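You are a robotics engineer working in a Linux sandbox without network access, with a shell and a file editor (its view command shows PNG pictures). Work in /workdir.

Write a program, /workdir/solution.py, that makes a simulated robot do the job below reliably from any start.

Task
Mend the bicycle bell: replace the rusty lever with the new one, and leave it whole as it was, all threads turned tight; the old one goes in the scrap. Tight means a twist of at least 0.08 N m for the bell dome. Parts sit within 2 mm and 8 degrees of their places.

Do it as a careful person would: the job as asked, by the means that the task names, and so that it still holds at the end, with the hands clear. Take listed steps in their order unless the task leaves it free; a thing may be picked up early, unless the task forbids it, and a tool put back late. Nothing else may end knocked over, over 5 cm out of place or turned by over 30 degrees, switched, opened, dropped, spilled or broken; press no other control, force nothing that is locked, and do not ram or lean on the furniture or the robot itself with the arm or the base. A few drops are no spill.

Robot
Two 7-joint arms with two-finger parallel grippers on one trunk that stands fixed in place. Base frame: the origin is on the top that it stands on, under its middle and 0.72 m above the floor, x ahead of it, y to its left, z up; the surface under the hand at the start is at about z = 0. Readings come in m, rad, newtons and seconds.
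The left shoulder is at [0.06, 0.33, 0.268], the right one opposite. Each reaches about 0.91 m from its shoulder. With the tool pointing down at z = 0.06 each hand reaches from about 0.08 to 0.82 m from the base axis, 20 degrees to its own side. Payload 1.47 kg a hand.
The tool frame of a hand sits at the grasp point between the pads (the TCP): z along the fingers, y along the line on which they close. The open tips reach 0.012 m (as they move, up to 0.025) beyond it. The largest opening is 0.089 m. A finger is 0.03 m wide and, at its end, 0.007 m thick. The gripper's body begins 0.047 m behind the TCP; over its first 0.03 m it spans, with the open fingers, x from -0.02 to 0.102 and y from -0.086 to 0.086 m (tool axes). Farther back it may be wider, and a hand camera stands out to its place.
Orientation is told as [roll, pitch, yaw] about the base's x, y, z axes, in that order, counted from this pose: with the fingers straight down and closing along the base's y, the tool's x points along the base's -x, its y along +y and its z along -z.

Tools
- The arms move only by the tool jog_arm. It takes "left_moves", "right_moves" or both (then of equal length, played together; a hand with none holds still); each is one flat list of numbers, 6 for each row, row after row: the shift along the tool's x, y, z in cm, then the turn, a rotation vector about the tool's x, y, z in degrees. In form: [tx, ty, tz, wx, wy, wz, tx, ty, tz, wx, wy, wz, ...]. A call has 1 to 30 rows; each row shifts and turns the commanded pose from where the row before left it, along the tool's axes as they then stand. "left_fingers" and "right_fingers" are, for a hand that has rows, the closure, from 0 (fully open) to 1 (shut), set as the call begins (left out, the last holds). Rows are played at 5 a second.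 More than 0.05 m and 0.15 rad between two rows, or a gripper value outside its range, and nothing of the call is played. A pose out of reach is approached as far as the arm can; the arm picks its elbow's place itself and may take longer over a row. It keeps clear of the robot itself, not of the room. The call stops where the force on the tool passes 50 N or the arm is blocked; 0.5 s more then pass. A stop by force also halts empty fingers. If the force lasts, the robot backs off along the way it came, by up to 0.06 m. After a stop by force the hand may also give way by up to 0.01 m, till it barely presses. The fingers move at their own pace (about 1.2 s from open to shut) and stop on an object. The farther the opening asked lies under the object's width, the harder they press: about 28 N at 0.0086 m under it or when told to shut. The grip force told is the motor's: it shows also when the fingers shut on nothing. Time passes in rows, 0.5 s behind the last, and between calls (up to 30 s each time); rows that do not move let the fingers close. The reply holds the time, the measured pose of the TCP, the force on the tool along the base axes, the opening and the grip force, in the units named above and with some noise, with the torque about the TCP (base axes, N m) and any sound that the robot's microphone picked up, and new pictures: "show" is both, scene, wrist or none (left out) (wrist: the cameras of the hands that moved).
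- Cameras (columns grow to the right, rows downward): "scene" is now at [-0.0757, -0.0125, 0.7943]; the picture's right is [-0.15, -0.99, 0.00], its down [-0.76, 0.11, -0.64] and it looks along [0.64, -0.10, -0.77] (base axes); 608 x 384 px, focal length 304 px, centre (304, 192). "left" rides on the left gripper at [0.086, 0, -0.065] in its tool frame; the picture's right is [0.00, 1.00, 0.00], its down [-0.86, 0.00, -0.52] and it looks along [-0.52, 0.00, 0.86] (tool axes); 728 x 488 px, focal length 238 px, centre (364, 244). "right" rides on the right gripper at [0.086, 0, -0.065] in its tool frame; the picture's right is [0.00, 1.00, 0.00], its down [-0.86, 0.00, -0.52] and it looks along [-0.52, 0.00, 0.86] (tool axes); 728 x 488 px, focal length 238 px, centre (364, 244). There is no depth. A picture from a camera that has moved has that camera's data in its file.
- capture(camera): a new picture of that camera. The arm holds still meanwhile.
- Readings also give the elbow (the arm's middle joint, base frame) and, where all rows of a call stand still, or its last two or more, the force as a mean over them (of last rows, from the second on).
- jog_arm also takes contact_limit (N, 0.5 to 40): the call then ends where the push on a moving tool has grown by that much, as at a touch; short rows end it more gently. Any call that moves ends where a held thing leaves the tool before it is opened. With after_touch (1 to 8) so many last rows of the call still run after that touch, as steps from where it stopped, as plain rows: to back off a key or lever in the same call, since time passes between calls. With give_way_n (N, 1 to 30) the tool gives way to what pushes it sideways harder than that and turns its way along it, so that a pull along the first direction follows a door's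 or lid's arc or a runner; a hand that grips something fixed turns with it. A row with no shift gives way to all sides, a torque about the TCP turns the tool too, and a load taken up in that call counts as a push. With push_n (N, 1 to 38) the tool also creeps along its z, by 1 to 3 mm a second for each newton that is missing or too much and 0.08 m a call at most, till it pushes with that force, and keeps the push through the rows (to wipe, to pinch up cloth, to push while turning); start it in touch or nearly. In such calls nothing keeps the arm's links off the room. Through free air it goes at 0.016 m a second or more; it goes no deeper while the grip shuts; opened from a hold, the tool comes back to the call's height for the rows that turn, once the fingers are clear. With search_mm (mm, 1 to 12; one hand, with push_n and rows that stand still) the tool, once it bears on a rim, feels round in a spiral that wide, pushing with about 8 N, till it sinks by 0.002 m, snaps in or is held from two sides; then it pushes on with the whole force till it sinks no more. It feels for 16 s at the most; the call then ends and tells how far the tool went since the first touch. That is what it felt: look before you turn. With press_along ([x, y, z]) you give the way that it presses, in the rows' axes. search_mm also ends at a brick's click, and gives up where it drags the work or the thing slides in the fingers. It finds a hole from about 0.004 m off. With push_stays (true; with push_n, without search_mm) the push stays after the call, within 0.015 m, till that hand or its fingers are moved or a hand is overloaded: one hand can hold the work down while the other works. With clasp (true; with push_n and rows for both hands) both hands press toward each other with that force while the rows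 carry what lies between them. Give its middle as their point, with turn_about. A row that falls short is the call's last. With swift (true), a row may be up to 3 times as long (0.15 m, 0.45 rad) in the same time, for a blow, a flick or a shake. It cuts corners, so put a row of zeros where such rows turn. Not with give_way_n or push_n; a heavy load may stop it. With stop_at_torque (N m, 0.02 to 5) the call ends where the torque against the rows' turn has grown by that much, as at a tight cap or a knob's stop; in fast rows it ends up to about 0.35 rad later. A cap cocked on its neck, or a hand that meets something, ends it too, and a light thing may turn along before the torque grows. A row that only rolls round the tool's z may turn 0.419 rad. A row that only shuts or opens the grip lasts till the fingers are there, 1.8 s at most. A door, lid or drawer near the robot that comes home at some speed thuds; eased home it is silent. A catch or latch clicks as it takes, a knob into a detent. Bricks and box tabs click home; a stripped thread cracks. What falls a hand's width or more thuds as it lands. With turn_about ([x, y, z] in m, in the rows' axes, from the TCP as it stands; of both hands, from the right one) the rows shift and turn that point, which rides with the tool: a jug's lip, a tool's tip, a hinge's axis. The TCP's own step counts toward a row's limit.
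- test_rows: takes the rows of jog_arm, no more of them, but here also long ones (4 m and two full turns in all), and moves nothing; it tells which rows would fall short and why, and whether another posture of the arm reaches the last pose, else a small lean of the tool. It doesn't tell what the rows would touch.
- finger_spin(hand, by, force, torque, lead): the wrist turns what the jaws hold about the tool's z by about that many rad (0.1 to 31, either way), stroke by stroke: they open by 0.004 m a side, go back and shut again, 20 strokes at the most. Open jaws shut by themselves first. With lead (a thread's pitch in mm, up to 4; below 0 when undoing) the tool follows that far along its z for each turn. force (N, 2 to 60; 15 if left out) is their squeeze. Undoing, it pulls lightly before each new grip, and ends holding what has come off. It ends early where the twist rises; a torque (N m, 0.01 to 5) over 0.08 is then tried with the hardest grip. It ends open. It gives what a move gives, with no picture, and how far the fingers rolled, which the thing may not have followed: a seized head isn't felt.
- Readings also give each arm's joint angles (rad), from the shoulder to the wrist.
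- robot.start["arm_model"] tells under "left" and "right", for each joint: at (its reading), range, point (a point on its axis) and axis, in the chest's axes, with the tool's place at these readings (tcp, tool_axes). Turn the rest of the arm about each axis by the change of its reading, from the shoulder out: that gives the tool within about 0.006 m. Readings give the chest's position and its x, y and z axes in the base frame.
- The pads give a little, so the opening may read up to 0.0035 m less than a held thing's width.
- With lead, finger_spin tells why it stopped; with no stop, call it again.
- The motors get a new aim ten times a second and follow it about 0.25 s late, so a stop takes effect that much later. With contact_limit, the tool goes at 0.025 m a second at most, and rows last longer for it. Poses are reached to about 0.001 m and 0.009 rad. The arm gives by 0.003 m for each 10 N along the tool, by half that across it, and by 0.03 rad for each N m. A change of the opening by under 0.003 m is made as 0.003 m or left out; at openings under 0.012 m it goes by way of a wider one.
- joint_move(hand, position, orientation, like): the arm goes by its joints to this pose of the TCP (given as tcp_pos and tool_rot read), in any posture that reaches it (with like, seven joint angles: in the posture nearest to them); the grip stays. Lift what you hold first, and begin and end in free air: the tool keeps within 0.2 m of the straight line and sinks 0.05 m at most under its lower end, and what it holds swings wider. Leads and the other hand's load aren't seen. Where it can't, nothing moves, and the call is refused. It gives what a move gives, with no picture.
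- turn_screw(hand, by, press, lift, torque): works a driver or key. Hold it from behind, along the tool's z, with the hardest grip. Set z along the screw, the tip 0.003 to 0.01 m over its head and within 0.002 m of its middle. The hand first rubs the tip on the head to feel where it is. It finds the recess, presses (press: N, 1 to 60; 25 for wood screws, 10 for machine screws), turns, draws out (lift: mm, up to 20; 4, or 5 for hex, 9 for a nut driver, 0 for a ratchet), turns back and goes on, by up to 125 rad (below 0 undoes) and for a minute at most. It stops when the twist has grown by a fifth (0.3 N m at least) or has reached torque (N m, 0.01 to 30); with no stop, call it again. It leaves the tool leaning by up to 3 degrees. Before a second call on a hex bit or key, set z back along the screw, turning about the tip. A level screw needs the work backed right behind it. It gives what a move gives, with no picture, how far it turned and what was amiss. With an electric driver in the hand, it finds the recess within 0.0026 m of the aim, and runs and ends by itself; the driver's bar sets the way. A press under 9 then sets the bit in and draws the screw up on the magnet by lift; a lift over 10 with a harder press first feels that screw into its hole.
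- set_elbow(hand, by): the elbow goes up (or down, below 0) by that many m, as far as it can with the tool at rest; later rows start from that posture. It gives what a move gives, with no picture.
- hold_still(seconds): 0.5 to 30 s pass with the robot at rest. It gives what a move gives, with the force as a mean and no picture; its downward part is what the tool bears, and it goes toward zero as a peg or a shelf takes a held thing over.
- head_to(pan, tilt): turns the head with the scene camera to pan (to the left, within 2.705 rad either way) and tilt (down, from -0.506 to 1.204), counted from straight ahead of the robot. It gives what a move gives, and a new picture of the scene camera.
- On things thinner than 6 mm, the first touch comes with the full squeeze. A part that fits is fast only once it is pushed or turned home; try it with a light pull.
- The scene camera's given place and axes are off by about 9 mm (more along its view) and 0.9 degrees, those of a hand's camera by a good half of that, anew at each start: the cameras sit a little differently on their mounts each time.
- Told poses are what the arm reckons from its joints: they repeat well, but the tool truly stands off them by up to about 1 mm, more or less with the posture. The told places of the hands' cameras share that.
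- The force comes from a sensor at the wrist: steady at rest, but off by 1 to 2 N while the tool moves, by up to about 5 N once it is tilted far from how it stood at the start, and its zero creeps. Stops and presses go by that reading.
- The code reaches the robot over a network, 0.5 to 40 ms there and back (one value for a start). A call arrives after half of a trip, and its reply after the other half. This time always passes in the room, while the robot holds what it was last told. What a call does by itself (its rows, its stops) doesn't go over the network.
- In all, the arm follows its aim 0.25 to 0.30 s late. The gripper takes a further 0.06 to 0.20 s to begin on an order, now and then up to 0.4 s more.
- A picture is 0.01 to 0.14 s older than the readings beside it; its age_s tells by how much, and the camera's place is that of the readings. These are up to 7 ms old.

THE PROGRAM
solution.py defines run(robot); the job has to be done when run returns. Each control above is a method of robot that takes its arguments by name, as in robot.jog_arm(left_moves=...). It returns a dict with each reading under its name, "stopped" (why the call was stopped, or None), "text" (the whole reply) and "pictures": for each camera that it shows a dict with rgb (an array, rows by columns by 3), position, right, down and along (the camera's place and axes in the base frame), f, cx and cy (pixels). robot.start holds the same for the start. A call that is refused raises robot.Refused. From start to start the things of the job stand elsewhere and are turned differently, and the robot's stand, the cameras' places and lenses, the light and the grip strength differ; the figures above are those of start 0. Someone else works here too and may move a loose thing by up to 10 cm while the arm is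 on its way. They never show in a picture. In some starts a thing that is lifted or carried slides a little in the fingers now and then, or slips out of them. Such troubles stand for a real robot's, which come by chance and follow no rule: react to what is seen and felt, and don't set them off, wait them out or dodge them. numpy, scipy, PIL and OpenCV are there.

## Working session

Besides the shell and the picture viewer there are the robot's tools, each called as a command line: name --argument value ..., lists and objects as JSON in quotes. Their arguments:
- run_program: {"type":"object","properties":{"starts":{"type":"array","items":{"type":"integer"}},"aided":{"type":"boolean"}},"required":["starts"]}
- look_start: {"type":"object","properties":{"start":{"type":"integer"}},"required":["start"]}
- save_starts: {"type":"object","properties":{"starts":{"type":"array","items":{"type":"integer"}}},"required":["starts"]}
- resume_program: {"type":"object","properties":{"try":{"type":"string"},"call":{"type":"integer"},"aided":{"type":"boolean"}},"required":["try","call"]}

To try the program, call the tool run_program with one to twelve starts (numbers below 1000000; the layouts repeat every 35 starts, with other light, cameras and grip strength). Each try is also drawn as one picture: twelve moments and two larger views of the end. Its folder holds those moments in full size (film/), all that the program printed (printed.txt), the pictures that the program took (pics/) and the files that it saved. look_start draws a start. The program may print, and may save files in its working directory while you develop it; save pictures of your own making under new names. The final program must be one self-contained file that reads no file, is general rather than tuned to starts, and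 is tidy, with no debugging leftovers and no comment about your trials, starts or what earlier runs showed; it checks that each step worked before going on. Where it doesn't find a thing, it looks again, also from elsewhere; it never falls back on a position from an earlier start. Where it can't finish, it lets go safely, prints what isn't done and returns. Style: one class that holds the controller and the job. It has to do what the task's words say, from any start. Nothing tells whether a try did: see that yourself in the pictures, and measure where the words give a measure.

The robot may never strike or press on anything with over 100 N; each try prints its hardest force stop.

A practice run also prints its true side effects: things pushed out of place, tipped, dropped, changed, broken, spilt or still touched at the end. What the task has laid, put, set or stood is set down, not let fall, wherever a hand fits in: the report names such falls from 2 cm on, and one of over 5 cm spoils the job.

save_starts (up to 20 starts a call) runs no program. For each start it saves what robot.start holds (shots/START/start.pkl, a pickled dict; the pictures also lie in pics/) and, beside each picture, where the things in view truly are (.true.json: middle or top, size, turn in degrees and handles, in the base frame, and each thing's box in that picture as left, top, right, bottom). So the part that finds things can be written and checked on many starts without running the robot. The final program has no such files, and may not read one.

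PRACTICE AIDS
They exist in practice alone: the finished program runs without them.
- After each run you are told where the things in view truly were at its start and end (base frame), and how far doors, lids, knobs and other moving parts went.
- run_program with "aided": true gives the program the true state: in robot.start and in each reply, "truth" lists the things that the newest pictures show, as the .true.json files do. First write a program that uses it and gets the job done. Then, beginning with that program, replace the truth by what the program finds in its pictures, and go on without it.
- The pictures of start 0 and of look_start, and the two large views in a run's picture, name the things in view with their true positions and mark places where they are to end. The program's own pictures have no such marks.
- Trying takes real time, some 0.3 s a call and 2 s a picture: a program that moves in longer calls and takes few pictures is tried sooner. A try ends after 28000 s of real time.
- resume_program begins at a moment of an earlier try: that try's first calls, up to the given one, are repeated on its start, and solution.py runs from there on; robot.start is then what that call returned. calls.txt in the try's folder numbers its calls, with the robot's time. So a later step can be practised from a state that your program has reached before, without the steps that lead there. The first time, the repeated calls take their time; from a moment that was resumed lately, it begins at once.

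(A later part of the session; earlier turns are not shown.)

View /workdir/view/a.png

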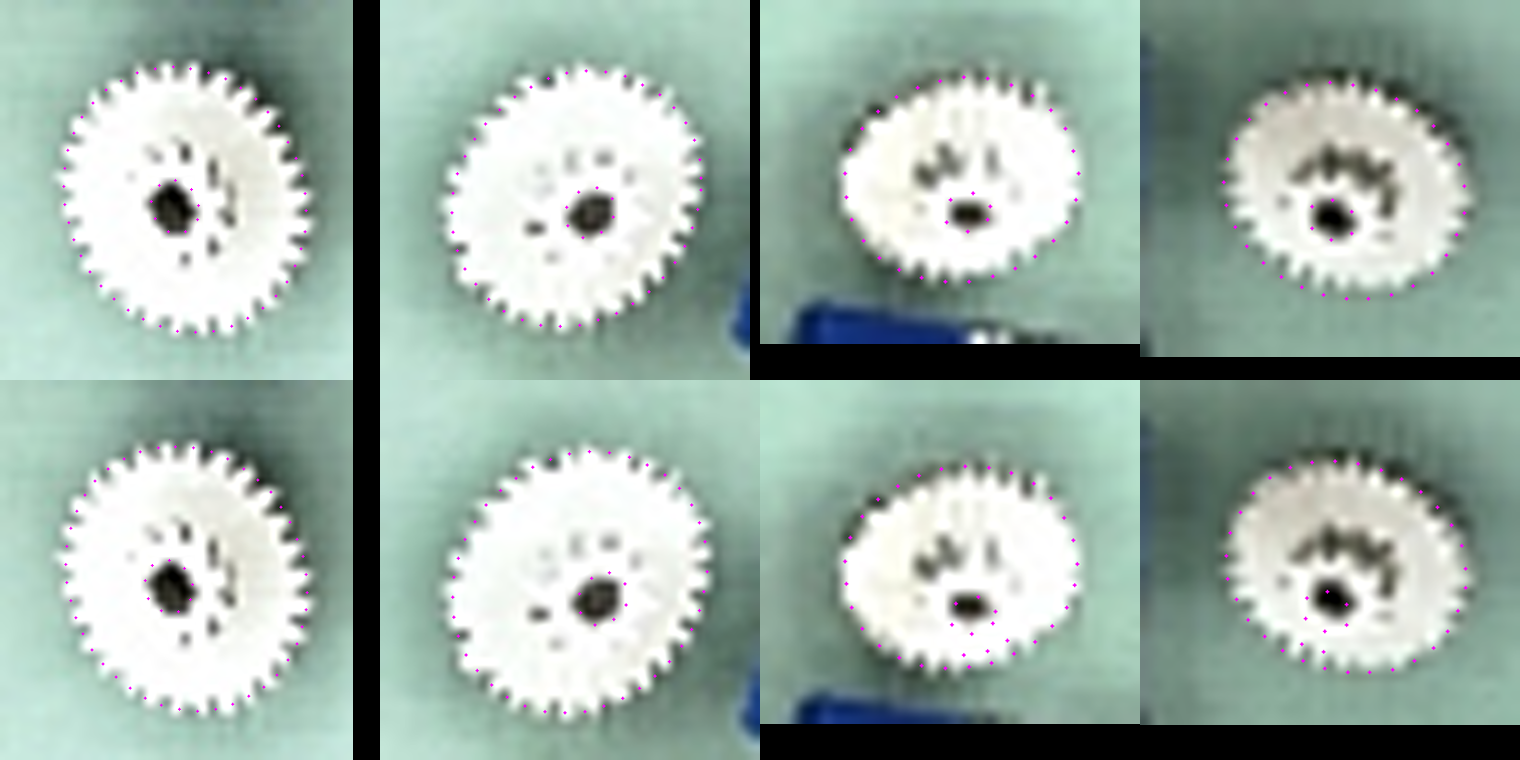

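```bash
cd /workdir && ls && wc -l src/* && cat build.sh && cat src/a_geometry.py
```

```text
build.sh
dev
pics
runs
shots
solution.py
src
start0
view
  218 src/a_geometry.py
  276 src/b_vision.py
  184 src/c_robot.py
  621 src/d_job.py
 1299 total
#!/bin/sh
cd /workdir; cat src/a_geometry.py src/b_vision.py src/c_robot.py src/d_job.py > solution.py
[ "$1" = dev ] && cat dev/debug.py >> solution.py
[ -n "$2" ] && cat "$2" >> solution.py
python3 -m pyflakes solution.py 2>/dev/null; python3 -c "import ast;ast.parse(open('solution.py').read())"; wc -l solution.py
"""Mends a bicycle bell: opens it, swaps the rusty lever for the new one and closes it tight again.

The things are known by their shapes and found by fitting these to the pictures. Poses are 4 x 4
matrices in the base frame; lengths are in m, but shapes and grips are written down in mm.
"""
from collections import namedtuple
from itertools import product
from types import SimpleNamespace

import cv2
import numpy as np
from scipy.spatial import ConvexHull
from scipy.spatial.transform import Rotation

MM = 0.001
DEG = np.pi / 180


# ---------------------------------------------------------------- poses

def pose(position=(0, 0, 0), rotation=None):
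    matrix = np.eye(4)
    matrix[:3, 3] = position
    if rotation is not None:
        matrix[:3, :3] = rotation
    return matrix


def shift(x=0.0, y=0.0, z=0.0):
    return pose((x, y, z))


def turn(x=0.0, y=0.0, z=0.0):
    return pose(rotation=Rotation.from_rotvec([x, y, z]).as_matrix())


def at(x=0.0, y=0.0, z=0.0, yaw=0.0):
    """An upright pose from mm and degrees."""
    return shift(x * MM, y * MM, z * MM) @ turn(z=yaw * DEG)


def nudge(numbers):
    """A pose from a shift and a rotation vector."""
    return shift(*numbers[:3]) @ turn(*numbers[3:6])


def inverse(matrix):
    return np.linalg.inv(matrix)


def apply(matrix, points):
    return np.asarray(points) @ matrix[:3, :3].T + matrix[:3, 3]


def difference(a, b):
    """The shift and the rotation vector, in the axes of pose a, that lead to pose b."""
    step = inverse(a) @ b
    return np.append(step[:3, 3], Rotation.from_matrix(step[:3, :3]).as_rotvec())


def distance(a, b):
    """How far two poses are apart, seen from above."""
    return np.linalg.norm(a[:2, 3] - b[:2, 3])


def yaw_of(matrix):
    return np.arctan2(matrix[1, 0], matrix[0, 0])


def tilt_of(matrix):
    return np.arccos(np.clip(matrix[2, 2], -1, 1))


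def lean_of(axis):
    """The shortest turn from straight up to a unit vector, as a rotation vector."""
    heading = np.arctan2(axis[1], axis[0])
    return np.arccos(np.clip(axis[2], -1, 1)) * np.array([-np.sin(heading), np.cos(heading), 0])


def wrap(angle, period=2 * np.pi):
    return (angle + period / 2) % period - period / 2


def line(start, end, step, angle=0.14):
    """Poses along the straight way between two poses, without the first."""
    way = difference(start, end)
    count = int(np.ceil(max(np.linalg.norm(way[:3]) / step, np.linalg.norm(way[3:]) / angle, 1e-6)))
    return [start @ nudge(way * k / count) for k in range(1, count + 1)]


DOWN = turn(y=np.pi)


# ---------------------------------------------------------------- shapes

Solid = namedtuple("Solid", "colour corners planes")


def solid(colour, corners, place=np.eye(4)):
    """A convex piece of one colour."""
    corners = apply(place, np.array(corners, float) * MM)
    return Solid(colour, corners, np.unique(ConvexHull(corners).equations.round(7), axis=0))


def box(xs, ys, zs):
    return list(product(xs, ys, zs))


def block(xs, ys, zs, bevel):
    """Corners of a box with bevelled edges."""
    inner = [(low + bevel, high - bevel) for low, high in (xs, ys, zs)]
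    return box(xs, inner[1], inner[2]) + box(inner[0], ys, inner[2]) + box(inner[0], inner[1], zs)


def lathe(profile, x=0.0, y=0.0):
    """Corners of a body of revolution about an upright axis, from (radius, height) pairs."""
    angles = np.linspace(0, 2 * np.pi, 36 if profile[0][0] > 8 else 20, endpoint=False)
    return [(x + r * np.cos(a), y + r * np.sin(a), z) for r, z in profile for a in angles]


def disc(radius, bottom, top, x=0.0, y=0.0):
    return lathe([(radius, bottom), (radius, top)], x, y)


def rod(radius, start, end, height):
    """Corners of a level cylinder along x."""
    return [(z, y, x + height) for x, y, z in disc(radius, start, end)]


def corners_of(solids):
    return np.concatenate([piece.corners for piece in solids])


def middle_of(solids, place):
    """Upright axes in the middle of a body."""
    corners = apply(place, corners_of(solids))
    return pose((corners.min(0) + corners.max(0)) / 2)


def bottom_of(solids, place):
    return apply(place, corners_of(solids))[:, 2].min()


def stances(solids, up, level, step=15):
    """The poses, turned by so many degrees each, in which a body rests on a level with one of its directions up."""
    rest = turn(*-lean_of(np.divide(up, np.linalg.norm(up))))
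    return [shift(z=level - bottom_of(solids, rest)) @ at(yaw=yaw) @ rest for yaw in range(0, 360, step)]


def entry(piece, origin, rays):
    """How far along each ray a solid begins; infinite where the ray misses it."""
    height = piece.planes[:, :3] @ origin + piece.planes[:, 3]
    slope = rays @ piece.planes[:, :3].T
    reach = -height / np.where(np.abs(slope) < 1e-12, 1e-12, slope)
    near = np.where(slope < 0, reach, 0).max(1)
    far = np.where(slope >= 0, reach, np.inf).min(1)
    return np.where(near < far, near, np.inf)


def gap(points, solids, place, far=0.1):
    """A lower bound of the distance between some points and a body, told up to far."""
    local, least = apply(inverse(place), points), far
    for piece in solids:
        near = ((local > piece.corners.min(0) - far) & (local < piece.corners.max(0) + far)).all(1)
        least = (local[near] @ piece.planes[:, :3].T + piece.planes[:, 3]).max(1).min(initial=least)
    return least


def lever(pad, top, sides):
    """A lever about its pivot, with the thumb pad along x. Its top may look unlike its sides."""
    pieces = [solid(pad, block((18.2, 36), (-3.45, 3.45), (0, 14), 1.25))]
    for colour, arm, hub in ((sides, (0, 2.45), (0, 6.05)), (top, (2.45, 2.5), (6.05, 6.1))):
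        pieces += [solid(colour, disc(4.95, *hub)), solid(colour, box((0, 20), (-3.5, 3.5), arm)),
                   solid(colour, box((0,), (-3, 3), arm) + box((22.3,), (-4.7, 4.7), arm), at(yaw=135))]
    return pieces + [solid("steel", disc(2.1, 6.1, 6.15))]


def pin(height, place):
    return solid("chrome", lathe([(2, 0), (2, height - 1), (1.1, height)]), place)


# The places of the parts in the stand.
POST, PIVOT, AXLE = at(z=66), at(-9.06, -17.13, 66, -110), at(15.28, -3.18, 66, 168.5)
CAP = at(z=71.3, yaw=-110)

DOME = lathe([(29, 0), (29, 10), (27.5, 13.9), (22, 20.5), (12, 24.8), (2, 25.3)])
RACK = [solid("red", box((-68, 68), (-34, 34), (0, 5.8))),
        solid("red", box((-63.5, -48.7), (-16.6, 16.6), (3, 53.8))),
        solid("red", box((48.7, 63.5), (-16.6, 16.6), (3, 53.8))),
        solid("steel", rod(11.1, -81, 64, 38.7)),
        solid("black", rod(15, 64, 150, 38.7))]
BASE = [solid("steel", disc(28.25, -0.5, 0), POST),
        solid("steel", box((0, 22.9), (-10.4, 10.4), (-0.5, 0)), PIVOT),
        pin(25.1, POST), pin(8, PIVOT), pin(10.4, AXLE)]

# The first solid of each thing has the colour by which it is looked for.
SHAPES = {
    "stand": RACK + BASE,
    "bell": [solid("gold", DOME, CAP), *RACK, *BASE],
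    "dome": [solid("gold", DOME)],
    "striker": [solid("black", box((-21.9, 21.9), (-4.95, 4.95), (13.6, 16.4))),
                solid("gold", disc(5.6, 16.7, 18.35, 16.1)),
                solid("gold", disc(5.6, 16.7, 18.35, -16.1)),
                solid("black", disc(5.6, 13.6, 17.3)),
                solid("hole", disc(2.1, 17.3, 17.35)),
                solid("black", disc(4.9, 0, 13.6))],
    "gear": [solid("cream", disc(10.6, 6, 8.5)),
             solid("cream", disc(4.45, 0, 12.1)),
             solid("hole", disc(2.1, 12.1, 12.15)),
             solid("hole", disc(2.1, -0.05, 0))],
    "rusty lever": lever("rust", "rust", "rust"),
    "new lever": lever("blue", "chrome", "steel"),
    "tray": [solid("gold", box((-55, 55), (-50, 50), (0, 4))),
             *(solid("gold", box((52 * s, 55 * s), (-50, 50), (0, 24))) for s in (-1, 1)),
             *(solid("gold", box((-55, 55), (47 * s, 50 * s), (0, 24))) for s in (-1, 1))],
    "leaflet": [solid("cream", box((-210, 210), (-97, 97), (0,)) + box((-210, 210), (55, 65), (265,)))],
}
GUARD = [solid("steel", disc(10, 66, 91))]
```

```bash
cd /workdir && cat src/b_vision.py
```

```text
# ---------------------------------------------------------------- pictures

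COLOURS = {"table": (155, 190, 165), "red": (160, 45, 45), "gold": (180, 135, 25), "blue": (35, 85, 190),
           "rust": (140, 72, 45), "cream": (215, 212, 195), "steel": (150, 152, 160), "chrome": (150, 150, 155),
           "black": (35, 35, 38), "hole": (5, 5, 5)}
PALETTE = list(COLOURS)
RGB = np.array(list(COLOURS.values()), float)


def colour_masks(rgb):
    """For each colour of the palette, the pixels that may show it."""
    smooth = cv2.GaussianBlur(rgb, (0, 0), 0.7)
    hue, saturation, value = cv2.split(cv2.cvtColor(smooth, cv2.COLOR_RGB2HSV))
    green = 1 - smooth[..., 0] / np.maximum(smooth[..., 1], 1)
    table = (hue > 70) & (hue < 185) & (saturation > 0.04) & (saturation < 0.45) & (value > 50)
    table &= green > 0.4 * (np.percentile(green[table], 85) if table.any() else 0)
    vivid = (saturation > 0.4) & (value > 35)
    hue = (hue + 30) % 360 - 30
    return np.stack([table,
                     vivid & (hue < 11),
                     vivid & (hue > 28) & (hue < 62),
                     vivid & (hue > 205) & (hue < 250) & (value > 60),
                     vivid & (hue > 7) & (hue < 32),
                     ~table & ~vivid & (value > 110),
                     ~table & ~vivid,
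                     ~table,
                     ~table & (value < 100),
                     value >= 0])


def camera_of(picture):
    axes = np.array([picture["right"], picture["down"], picture["along"]], float).T
    return pose(picture["position"], Rotation.from_matrix(axes).as_matrix())


def view_of(picture, carrier=np.eye(4), mount=None, covers=()):
    """A picture with its camera, which sits on a carrier or else where it is told to be.

    covers are bodies in front of the lens whose edges are not to be trusted.
    """
    rgb = np.asarray(picture["rgb"], np.float32)
    return SimpleNamespace(rgb=rgb, masks=colour_masks(rgb), carrier=carrier, covers=list(covers),
                           camera=camera_of(picture) if mount is None else carrier @ mount, focal=picture["f"],
                           centre=np.array([picture["cx"], picture["cy"]]) - 0.5, size=np.array(rgb.shape[1::-1]))


def project(view, points, camera=None):
    local = apply(inverse(view.camera if camera is None else camera), points)
    return local[..., :2] / np.maximum(local[..., 2:], 1e-3) * view.focal + view.centre


def rays_of(view, pixels):
    flat = (np.asarray(pixels, float) - view.centre) / view.focal
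    rays = np.concatenate([flat, np.ones_like(flat[..., :1])], -1) @ view.camera[:3, :3].T
    return rays / np.linalg.norm(rays, axis=-1, keepdims=True)


def on_level(view, pixel, height):
    """Where a pixel's ray meets a level; far off if it does not look down."""
    ray, origin = rays_of(view, pixel), view.camera[:3, 3]
    return origin + ray * (height - origin[2]) / min(ray[2], -1e-3)


def inside(view, pixels):
    return ((pixels >= 2) & (pixels < view.size - 3)).all(-1)


def shows(view, colour, points):
    """Whether the picture has the colour at each of the points."""
    pixels = project(view, points)
    column, row = np.moveaxis(np.clip(pixels.round(), 0, view.size - 1).astype(int), -1, 0)
    return inside(view, pixels) & view.masks[PALETTE.index(colour), row, column]


def paint(view, bodies, corner, size, step=1):
    """The colours that the bodies give a window of the picture; 0 where none of them is."""
    canvas = np.zeros(tuple(size[::-1]), np.uint8)
    pieces = [(apply(place, piece.corners), piece.colour) for solids, place in bodies for piece in solids]
    for corners, colour in sorted(pieces, key=lambda piece: piece[0][:, 2].max()):
        pixels = np.clip((project(view, corners) - corner) / step, -4000, 4000)
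        cv2.fillConvexPoly(canvas, cv2.convexHull((pixels * 8).astype(np.int32)), PALETTE.index(colour), shift=3)
    return canvas


def overlay(view, masks, solids, place):
    """Slides a body's likeness over the picture: how well it agrees at best, and by what shift in pixels.

    masks are the picture's colours, but the first tells where it shows what is known to be there.
    """
    pixels = project(view, apply(place, corners_of(solids)))
    extent = np.ptp(pixels, axis=0)
    step = int(np.ceil(extent.max() / 48))
    play = int(extent.max() / step / 2) + 2
    corner = np.floor(pixels.min(0)).astype(int) - 5 * step
    size = (extent / step).astype(int) + 11
    likeness = paint(view, [(solids, place)], corner, size, step)
    body = (likeness > 0).astype(np.uint8)
    ring = cv2.dilate(body, np.ones((7, 7))) - cv2.dilate(body, np.ones((3, 3)))
    columns, rows = (corner[k] + step * np.arange(-play, size[k] + play) for k in (0, 1))
    window = masks[:, np.clip(rows, 0, view.size[1] - 1)[:, None], np.clip(columns, 0, view.size[0] - 1)]
    window &= inside(view, np.stack(np.meshgrid(columns, rows), -1))

    def count(index, template):
        return cv2.matchTemplate(window[index].astype(np.float32), template.astype(np.float32), cv2.TM_CCORR)

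    within = sum(count(index, likeness == index) for index in np.unique(likeness)[1:]) / body.sum()
    scores = within * count(0, ring) / ring.sum()
    row, column = np.unravel_index(scores.argmax(), scores.shape)
    return scores[row, column], (np.array([column, row]) - play) * step


def sightings(view, solids, poses, others, near, radius):
    """Where a body may stand, by its colours: (score, pose) pairs, the best first.

    poses are those to try, apart from their place on the table; it is looked for within the
    radius about the point near.
    """
    known = paint(view, [*others, *view.covers], (0, 0), view.size)
    explained = (known > 0) & np.take_along_axis(view.masks, known[None], 0)[0]
    masks = view.masks & ~explained
    masks[0] |= explained
    key = view.masks[PALETTE.index(solids[0].colour)]
    taken = cv2.dilate((key & explained).astype(np.uint8), np.ones((3, 3)))
    _, _, stats, middles = cv2.connectedComponentsWithStats((key & (taken == 0)).astype(np.uint8))
    centre = solids[0].corners.mean(0)
    sides = np.sort(np.ptp(solids[0].corners, axis=0))
    span = np.ptp(corners_of(solids), axis=0).max()
    blobs = []
    for area, middle in zip(stats[1:, cv2.CC_STAT_AREA], middles[1:]):
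        point = on_level(view, middle, apply(poses[0], centre)[2])
        scale = view.focal / np.linalg.norm(point - view.camera[:3, 3])
        if (np.linalg.norm(point[:2] - near[:2]) < radius + span / 2
                and max(0.12 * sides[1] * sides[2] * scale ** 2, 4) < area < 3 * (span * scale) ** 2):
            blobs.append((-area / scale ** 2, *middle))
    found = []
    for _, *middle in sorted(blobs)[:6]:
        tries = []
        for stance in poses:
            spot = apply(stance, centre)
            score, offset = overlay(view, masks, solids, pose(on_level(view, middle, spot[2]) - spot) @ stance)
            tries.append((score, pose(on_level(view, middle + offset, spot[2]) - spot) @ stance))
        found += sorted(tries, key=lambda pair: -pair[0])[:1]
    return sorted(found, key=lambda pair: -pair[0])


def cast(view, pixels, bodies):
    """The distance and the colour of the first solid that each pixel shows."""
    rays = rays_of(view, pixels)
    depth, colour = np.full(len(rays), np.inf), np.zeros(len(rays), int)
    for solids, place in bodies:
        origin, local = apply(inverse(place), view.camera[:3, 3]), rays @ place[:3, :3]
        for piece in solids:
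            reach = entry(piece, origin, local)
            colour[reach < depth] = PALETTE.index(piece.colour)
            depth = np.minimum(depth, reach)
    return depth, colour


def outline(view, solids, place, others):
    """The visible colour edges of a body: points in its frame, their normals, and the colours on both sides."""
    points, normals, inner = [], [], []
    for piece in solids:
        pixels = project(view, apply(place, piece.corners))
        ring = cv2.convexHull(pixels.astype(np.float32), returnPoints=False)[:, 0]
        ring = np.append(ring, ring[0])
        sides = np.diff(pixels[ring], axis=0)
        run = np.append(0, np.cumsum(np.linalg.norm(sides, axis=1)))
        stops = np.arange(1, run[-1], max(2, run[-1] / 200))
        side = sides[np.searchsorted(run, stops, "right") - 1]
        points.append(np.stack([np.interp(stops, run, axis) for axis in piece.corners[ring].T], 1))
        normals.append(side[:, ::-1] * [1, -1] / np.linalg.norm(side, axis=1, keepdims=True))
        inner.append(np.full(len(stops), PALETTE.index(piece.colour)))
    points, normals, inner = (np.concatenate(column) for column in (points, normals, inner))
    world = apply(place, points)
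    pixels = project(view, world)
    bodies = [(solids, place), *others, *view.covers]
    outer = cast(view, pixels + 1.5 * normals, bodies)[1]
    keep = inside(view, pixels) & (outer != inner) & (cast(view, pixels - 1.5 * normals, bodies)[1] == inner)
    keep &= cast(view, pixels, bodies)[0] > np.linalg.norm(world - view.camera[:3, 3], axis=1) - 1.5 * MM
    for side in (-3, 3):
        keep &= np.isinf(cast(view, pixels + side * normals, view.covers)[0])
    return points[keep], normals[keep], inner[keep], outer[keep]


def edge_strength(view, spots, normals, change):
    """How much the picture changes across each spot in the way that the change of colour expects."""
    def sample(offset):
        grid = np.ascontiguousarray(spots + offset, np.float32)
        return cv2.remap(view.rgb, grid, None, cv2.INTER_LINEAR, borderMode=cv2.BORDER_REPLICATE)

    across, along = 0.75 * normals[:, None], 0.6 * normals[:, None, ::-1] * [1, -1]
    step = sum(sample(side + across) - sample(side - across) for side in (along, -along)) / 2
    lighter = change.mean(1, keepdims=True)
    tint = change - lighter
    vivid = np.linalg.norm(tint, axis=1, keepdims=True)
    light = np.where(np.abs(lighter) > 70, step.mean(2) * np.sign(lighter), np.abs(step.mean(2)))
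    return np.einsum("nkc,nc->nk", step, tint / np.maximum(vivid, 20)) + light * np.where(vivid > 60, 0.25, 0.8)


def match(view, solids, place, others, reach):
    """Pairs a body's edges with those of the picture: points, normals, pixels and weights."""
    points, normals, inner, outer = outline(view, solids, place, others)
    if not len(points):
        return points, normals, normals, np.zeros(0)
    pixels = project(view, apply(place, points))
    offsets = np.arange(-reach, reach + 0.1, 0.5)
    spots = pixels[:, None] + offsets[:, None] * normals[:, None]
    strength = edge_strength(view, spots, normals, RGB[outer] - RGB[inner])
    found = (strength * np.exp(-0.5 * (offsets / reach) ** 2)).argmax(1)
    best = np.clip(found, 1, len(offsets) - 2)
    before, peak, after = (strength[np.arange(len(best)), best + k] for k in (-1, 0, 1))
    fraction = np.clip((after - before) / np.maximum(2 * (2 * peak - before - after), 1e-3), -1, 1)
    weight = np.clip((peak - 4) / 25, 0, 1) * (found == best)
    return points, normals, pixels + (offsets[best] + 0.5 * fraction)[:, None] * normals, weight


def fit(views, solids, place, spread, others=(), reaches=(5, 3, 2, 2), axes=None, mount=None, guesses=None):
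    """Moves a body till its edges lie on those of the pictures.

    spread tells how far it may shift (mm) and turn (degrees) in the given axes, else in its own. With a
    mount, that of the camera is fitted too. guesses tell where each picture by itself shows the body.
    Returns the pose, the share of the outline that was found, and the mount.
    """
    spread = np.array([*spread, 4, 4, 4, 0.6, 0.6, 0.6]) * np.tile(np.repeat([MM, DEG], 3), 2)
    free = np.diag(spread)[(spread > 0) & (np.arange(12) < (6 if mount is None else 12))]
    numbers, share = np.zeros(len(free)), 0.0
    axes = place if axes is None else axes
    local = inverse(axes) @ place

    def poses(values):
        change = values @ free
        return axes @ nudge(change[:6]) @ local, None if mount is None else mount @ nudge(change[6:])

    def misses(values, matches):
        body, seat = poses(values)
        return np.concatenate([
            ((project(view, apply(body, points), None if mount is None else view.carrier @ seat) - pixels) * normals).sum(1)
            for view, (points, normals, pixels, _) in zip(views, matches)])

    for reach in reaches:
        bodies, guesses = guesses or [poses(numbers)[0]] * len(views), None
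        matches = [match(view, solids, body, others, reach) for view, body in zip(views, bodies)]
        trust = np.concatenate([pairs[3] for pairs in matches])
        if len(trust) < 10:
            return place, 0.0, mount
        for _ in range(4):
            miss = misses(numbers, matches)
            slopes = np.stack([(misses(numbers + 0.01 * unit, matches) - miss) / 0.01 for unit in np.eye(len(free))], 1)
            weighted = slopes.T * trust / (1 + (miss / (0.3 * reach)) ** 2)
            numbers = numbers - np.linalg.solve(weighted @ slopes + np.eye(len(free)), weighted @ miss + numbers)
        share = np.mean((trust > 0.15) & (np.abs(misses(numbers, matches)) < 1.0))
        if mount is not None:
            for view in views:
                view.camera = view.carrier @ poses(numbers)[1]
    return poses(numbers)[0], share, poses(numbers)[1]


def recognise(views, solids, rests, levels, others, near, guesses=()):
    """How a body lies near a point, from pictures of several sides: how well that fits, and its pose.

    rests are the directions in it that may point up, levels the heights on which it may lie. That it
    leans or hangs on something is believed only if it fits clearly better.
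    """
    guesses, results = list(guesses), [(0.0, None)]
    for up, level in product(rests, levels):
        poses = stances(solids, up, level)
        found = [pair for view in views for pair in sightings(view, solids, poses, others, near, 0.04)]
        guesses += [place for score, place in sorted(found, key=lambda pair: -pair[0])[:2] if score > 0.25]
    for place in guesses:
        for spread, doubt in (((5, 5, 0, 0, 0, 10), 0.0), ((5, 5, 3, 10, 10, 10), 0.1)):
            place, share, _ = fit(views, solids, place, spread, others, (8, 5, 3, 2, 2), middle_of(solids, place))
            if bottom_of(solids, place) > min(levels) - 2.5 * MM:
                results.append((share - doubt, place))
    return max(results, key=lambda result: result[0])
```

```bash
cd /workdir && cat src/c_robot.py
```

```text
# ---------------------------------------------------------------- the table top

CELL = 0.01
CELLS = np.stack(np.meshgrid(np.arange(-0.2, 1.1, CELL), np.arange(-1, 1, CELL), indexing="ij"), -1)


def leaflet_likeness(views, place):
    """How well a pose explains the pictures: the face is pale with red drawings, and hides the table."""
    x, z = np.meshgrid(np.arange(-0.2, 0.21, 0.01), np.arange(0.01, 0.26, 0.01))
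    face = apply(place, np.stack([x, -0.097 + 0.57 * z, z], -1))
    pale, red, table = (np.any([shows(view, colour, face) for view in views], 0).mean()
                        for colour in ("cream", "red", "table"))
    return pale * min(red / 0.01, 1) * (1 - table) ** 4


def find_leaflet(views, bare, stand):
    """The pose of the leaflet that faces the stand, by its footprint in the bare table; None if it is not seen."""
    grid = np.stack(np.meshgrid(*[np.arange(-28, 29) * CELL] * 2, indexing="ij"), -1)
    best, found = 0.08, None
    for yaw in np.arange(0, 360, 3) * DEG:
        x, y = np.moveaxis(grid @ turn(z=yaw)[:2, :2], -1, 0)
        front, depth = np.abs(x) < 0.21, np.abs(y + 0.047) < 0.05
        zones = (front & depth, front & (np.abs(y + 0.112) < 0.015), depth & (np.abs(np.abs(x) - 0.225) < 0.015))
        under, before, beside = (cv2.filter2D(bare.astype(np.float32), -1, zone / zone.sum()) for zone in zones)
        x, y = np.moveaxis((stand[:2, 3] - CELLS) @ turn(z=yaw)[:2, :2], -1, 0)
        scores = (1 - under) ** 2 * before * (0.5 + beside) / 1.5 * (np.abs(x) < -1.5 * y) * (np.hypot(x, y) < 0.6)
        for row, column in np.argwhere((scores == cv2.dilate(scores, np.ones((15, 15)))) & (scores > 0.25)):
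            place = shift(*CELLS[row, column], stand[2, 3]) @ turn(z=yaw)
            score = scores[row, column] * leaflet_likeness(views, place)
            if score > best:
                best, found = score, place
    if found is None:
        return None
    return fit(views, SHAPES["leaflet"], found, (20, 5, 0, 0, 0, 2), reaches=(20, 10, 5, 3))[0]


# ---------------------------------------------------------------- the robot's shape

HANDS = ("left", "right")
WIDEST = 0.089
FINGER = 15 * MM
UPPER_ARM, FOREARM, WRIST_BACK, WRIST_SIDE = 0.298, 0.351, 0.247, 0.076
MIX = np.array([np.prod(box((1 - a, a), (1 - b, b), (1 - c, c)), axis=1)
                for a, b, c in product(np.linspace(0, 1, 6), repeat=3)])


def tip_reach(opening):
    """How far the fingertips stand out beyond the TCP."""
    return np.interp(opening, [0, 0.008, 0.02, 0.04, 0.058, 0.07, WIDEST],
                     [24.6, 25.5, 25.7, 24.6, 21.9, 19.1, 12.6]) * MM


def finger_corners(opening, slack=0.0):
    """The eight corners, in mm and tool axes, of each finger and of its linkage."""
    half, tip, side = opening / 2 / MM - slack, tip_reach(opening) / MM + slack, FINGER / MM + slack
    finger = ((half, half + 7 + 2 * slack, tip), (half, half + 14 + 2 * slack, tip - 45))
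    linkage = ((half, half + 22, tip - 45), (0, 55 + 0.7 * half, -70))
    return [[(x, sign * y, z) for x in (-side, side) for inner, outer, z in levels for y in (inner, outer)]
            for levels in (finger, linkage) for sign in (-1, 1)]


def hand_points(opening):
    """Points that fill the fingers, the gripper's body and its camera, in tool axes."""
    body = box((-58, 40), (-70, 70), (-85, -170))
    camera = [(x, y, z) for front, z in ((82, -47), (120, -95)) for x in (-20, front) for y in (-45, 45)]
    return np.concatenate([MIX @ corners for corners in [*finger_corners(opening), body, camera]]) * MM


def arm_points(shoulder, tool):
    """Points along an arm with its elbow up, from the shoulder to the gripper; None beyond its reach."""
    back = tool[:3, 3] - WRIST_BACK * tool[:3, 2]
    outward = (back - shoulder) * [1, 1, 0]
    outward -= (outward @ tool[:3, 2]) * tool[:3, 2]
    wrist = back - WRIST_SIDE * outward / np.linalg.norm(outward)
    length = np.linalg.norm(wrist - shoulder)
    if not 0.14 < length < 0.635:
        return None
    along = (wrist - shoulder) / length
    upward = np.array([0, 0, 1]) - along[2] * along
    share = (UPPER_ARM ** 2 + length ** 2 - FOREARM ** 2) / (2 * length)
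    elbow = shoulder + share * along + np.sqrt(UPPER_ARM ** 2 - share ** 2) * upward / np.linalg.norm(upward)
    joints = [shoulder, elbow, wrist, back, (back + tool[:3, 3]) / 2]
    return np.concatenate([np.linspace(a, b, 8) for a, b in zip(joints, joints[1:])])


def to_polar(shoulder, tool):
    """A tool pose as radius, azimuth and height about a shoulder, twist, roll and pitch.

    The twist runs from 0 to a full turn, as the last joint does, which cannot pass 0.
    """
    x, y = tool[:2, 3] - shoulder[:2]
    azimuth = np.arctan2(y, x)
    local = turn(z=-azimuth) @ tool @ DOWN
    lean = lean_of(local[:3, 2])
    twist = yaw_of(turn(*-lean) @ local) % (2 * np.pi)
    return np.array([np.hypot(x, y), azimuth, tool[2, 3], twist, *apply(turn(z=-twist), lean)[:2]])


def from_polar(shoulder, radius, azimuth, height, twist, *lean):
    return shift(*shoulder[:2], height) @ turn(z=azimuth) @ shift(radius) @ turn(z=twist) @ turn(*lean) @ DOWN


# ---------------------------------------------------------------- the parts of the bell

# seat: its pose in the stand; tips: where the fingertips take it; width: the opening that holds it;
# pin: how high over its seat it meets its pin; period: the turn after which it looks the same, 0 if round;
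# pinches: pairs of points by which it can be held; rests: the directions in it that may point up after a fall.
Part = namedtuple("Part", "seat tips width pin period pinches rests")
Grip = namedtuple("Grip", "tool width opening")

UP, UNDER = (0, 0, 1), (0, 0, -1)
LEVER = Part(PIVOT, at(30, 0, 4.3), 7 * MM, 8 * MM, 360 * DEG,
             [((28, -3.5, 7), (28, 3.5, 7)), ((28, 0, 0), (28, 0, 14)), ((36, 0, 7), (-19.1, 12.4, 1.2))],
             [UP, (0, 1, 0), (0.34, -0.94, 0), (0.29, 0, -0.96)])
PARTS = {"dome": Part(CAP, at(z=2.8), 57 * MM, 6 * MM, 0, [((0, -28.5, 5), (0, 28.5, 5))], [UP, UNDER]),
         "striker": Part(POST, at(-6, 0, 11.3, 180), 10.8 * MM, 24.9 * MM, 180 * DEG,
                         [((0, -5.4, 12), (0, 5.4, 12)), ((-21.9, 0, 14.5), (21.9, 0, 14.5))],
                         [UP, UNDER, (0, 1, 0.11), (-0.63, 0, 0.78)]),
         "gear": Part(AXLE, at(-4, 0, 4), 19.6 * MM, 10.4 * MM, 0, [((0, -9.8, 7.2), (0, 9.8, 7.2))],
                      [UP, UNDER, (0.68, 0, 0.73), (1, 0, 0)]),
         "rusty lever": LEVER,
         "new lever": LEVER}
PLAY = 11 * MM
DOME_TOP = 96.6 * MM
LIFT = 0.035
HOVER = 0.06
HIGH = 0.33
STROKE = 45 * DEG
TIGHT = 0.14


def fitting_grips(name):
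    """The grips, in a part's axes, with which it goes in and out of the bell; the best first."""
    part, grips = PARTS[name], []
    for yaw, pitch in product((0, np.pi), (0,) if name == "dome" else (0, -6 * DEG, 6 * DEG)):
        tips = part.tips @ turn(z=yaw) @ shift(z=FINGER * abs(np.sin(pitch))) @ DOWN @ turn(y=pitch)
        grips.append(Grip(tips @ shift(z=-tip_reach(part.width)), part.width, part.width + PLAY))
    return grips


def spins(name):
    """The turns about its axis that leave a round part as it is; the smallest first."""
    return [at(yaw=yaw) for yaw in ([0] if PARTS[name].period else sorted(range(-150, 181, 30), key=abs))]


def setting_pitch(name, held, width):
    """The pitch at which the hand sets a part down best, upright and from no height, and how bad that is."""
    pitches = np.arange(-42, 86) * DEG
    ups = np.array([np.sin(pitches), 0 * pitches, -np.cos(pitches)])
    tilts = np.arccos(np.clip(held[:3, 2] @ ups, -1, 1))
    falls = (apply(held, corners_of(SHAPES[name])) @ ups).min(0) - (hand_points(width) @ ups).min(0)
    costs = (tilts + 0.1 * np.abs(pitches)) / DEG + (np.maximum(falls, 0) / (6 * MM)) ** 2
    return pitches[costs.argmin()], costs.min()


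def pinch_grips(name, place, ends):
    """The grips that close on two points of a part and keep off the rest of it and off the ground, and their costs."""
    x, y, z = ends[1] - ends[0]
    width, corners = np.hypot(x, y), apply(place, corners_of(SHAPES[name]))
    if abs(z) > 0.4 * width:
        return
    tip, hand = tip_reach(width), hand_points(width)
    for side, pitch, aside in product((1, -1), (0, 15, -15, 30, -30, -42, 45, 58, 68), (0, 4, -4, 8, -8, 11, -11)):
        tool = pose(ends.mean(0)) @ turn(z=np.arctan2(-side * x, side * y)) @ DOWN @ turn(y=pitch * DEG)
        tool = tool @ shift(aside * MM, 0, -tip)
        across, _, along = apply(inverse(tool), ends).T
        room = (apply(tool, hand)[:, 2].min() - corners[:, 2].min() - 0.8 * MM) / np.cos(pitch * DEG)
        hold = min(5 * MM, tip + room - along.max())
        tool = tool @ shift(z=along.max() + hold - tip)
        beside = np.abs(apply(inverse(tool), corners) - [0, 0, tip - 0.05]) - [FINGER + MM, width / 2 + 2 * MM, 0.05 + MM]
        if hold > 1.8 * MM and np.abs(across).max() < 12 * MM and not ((beside * [1, -1, 1]) < 0).all(1).any():
            cost = setting_pitch(name, inverse(tool) @ place, width)[1] + 0.1 * abs(pitch) + 0.2 * abs(aside) - 2 * hold / MM
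            yield cost, Grip(inverse(place) @ tool, width, width + PLAY)


def loose_grips(name, place):
    """The grips, in a part's axes, that take it however it lies; those first that can set it down most upright."""
    lean = lean_of(place[2, :3])
    facing = place @ turn(z=np.arctan2(-lean[0], lean[1]) * (PARTS[name].period == 0))
    rated = [pair for spin in spins(name)[:6] for ends in PARTS[name].pinches
             for pair in pinch_grips(name, place, apply(facing @ spin, np.array(ends) * MM))]
    return [grip for _, grip in sorted(rated, key=lambda pair: pair[0])]
```

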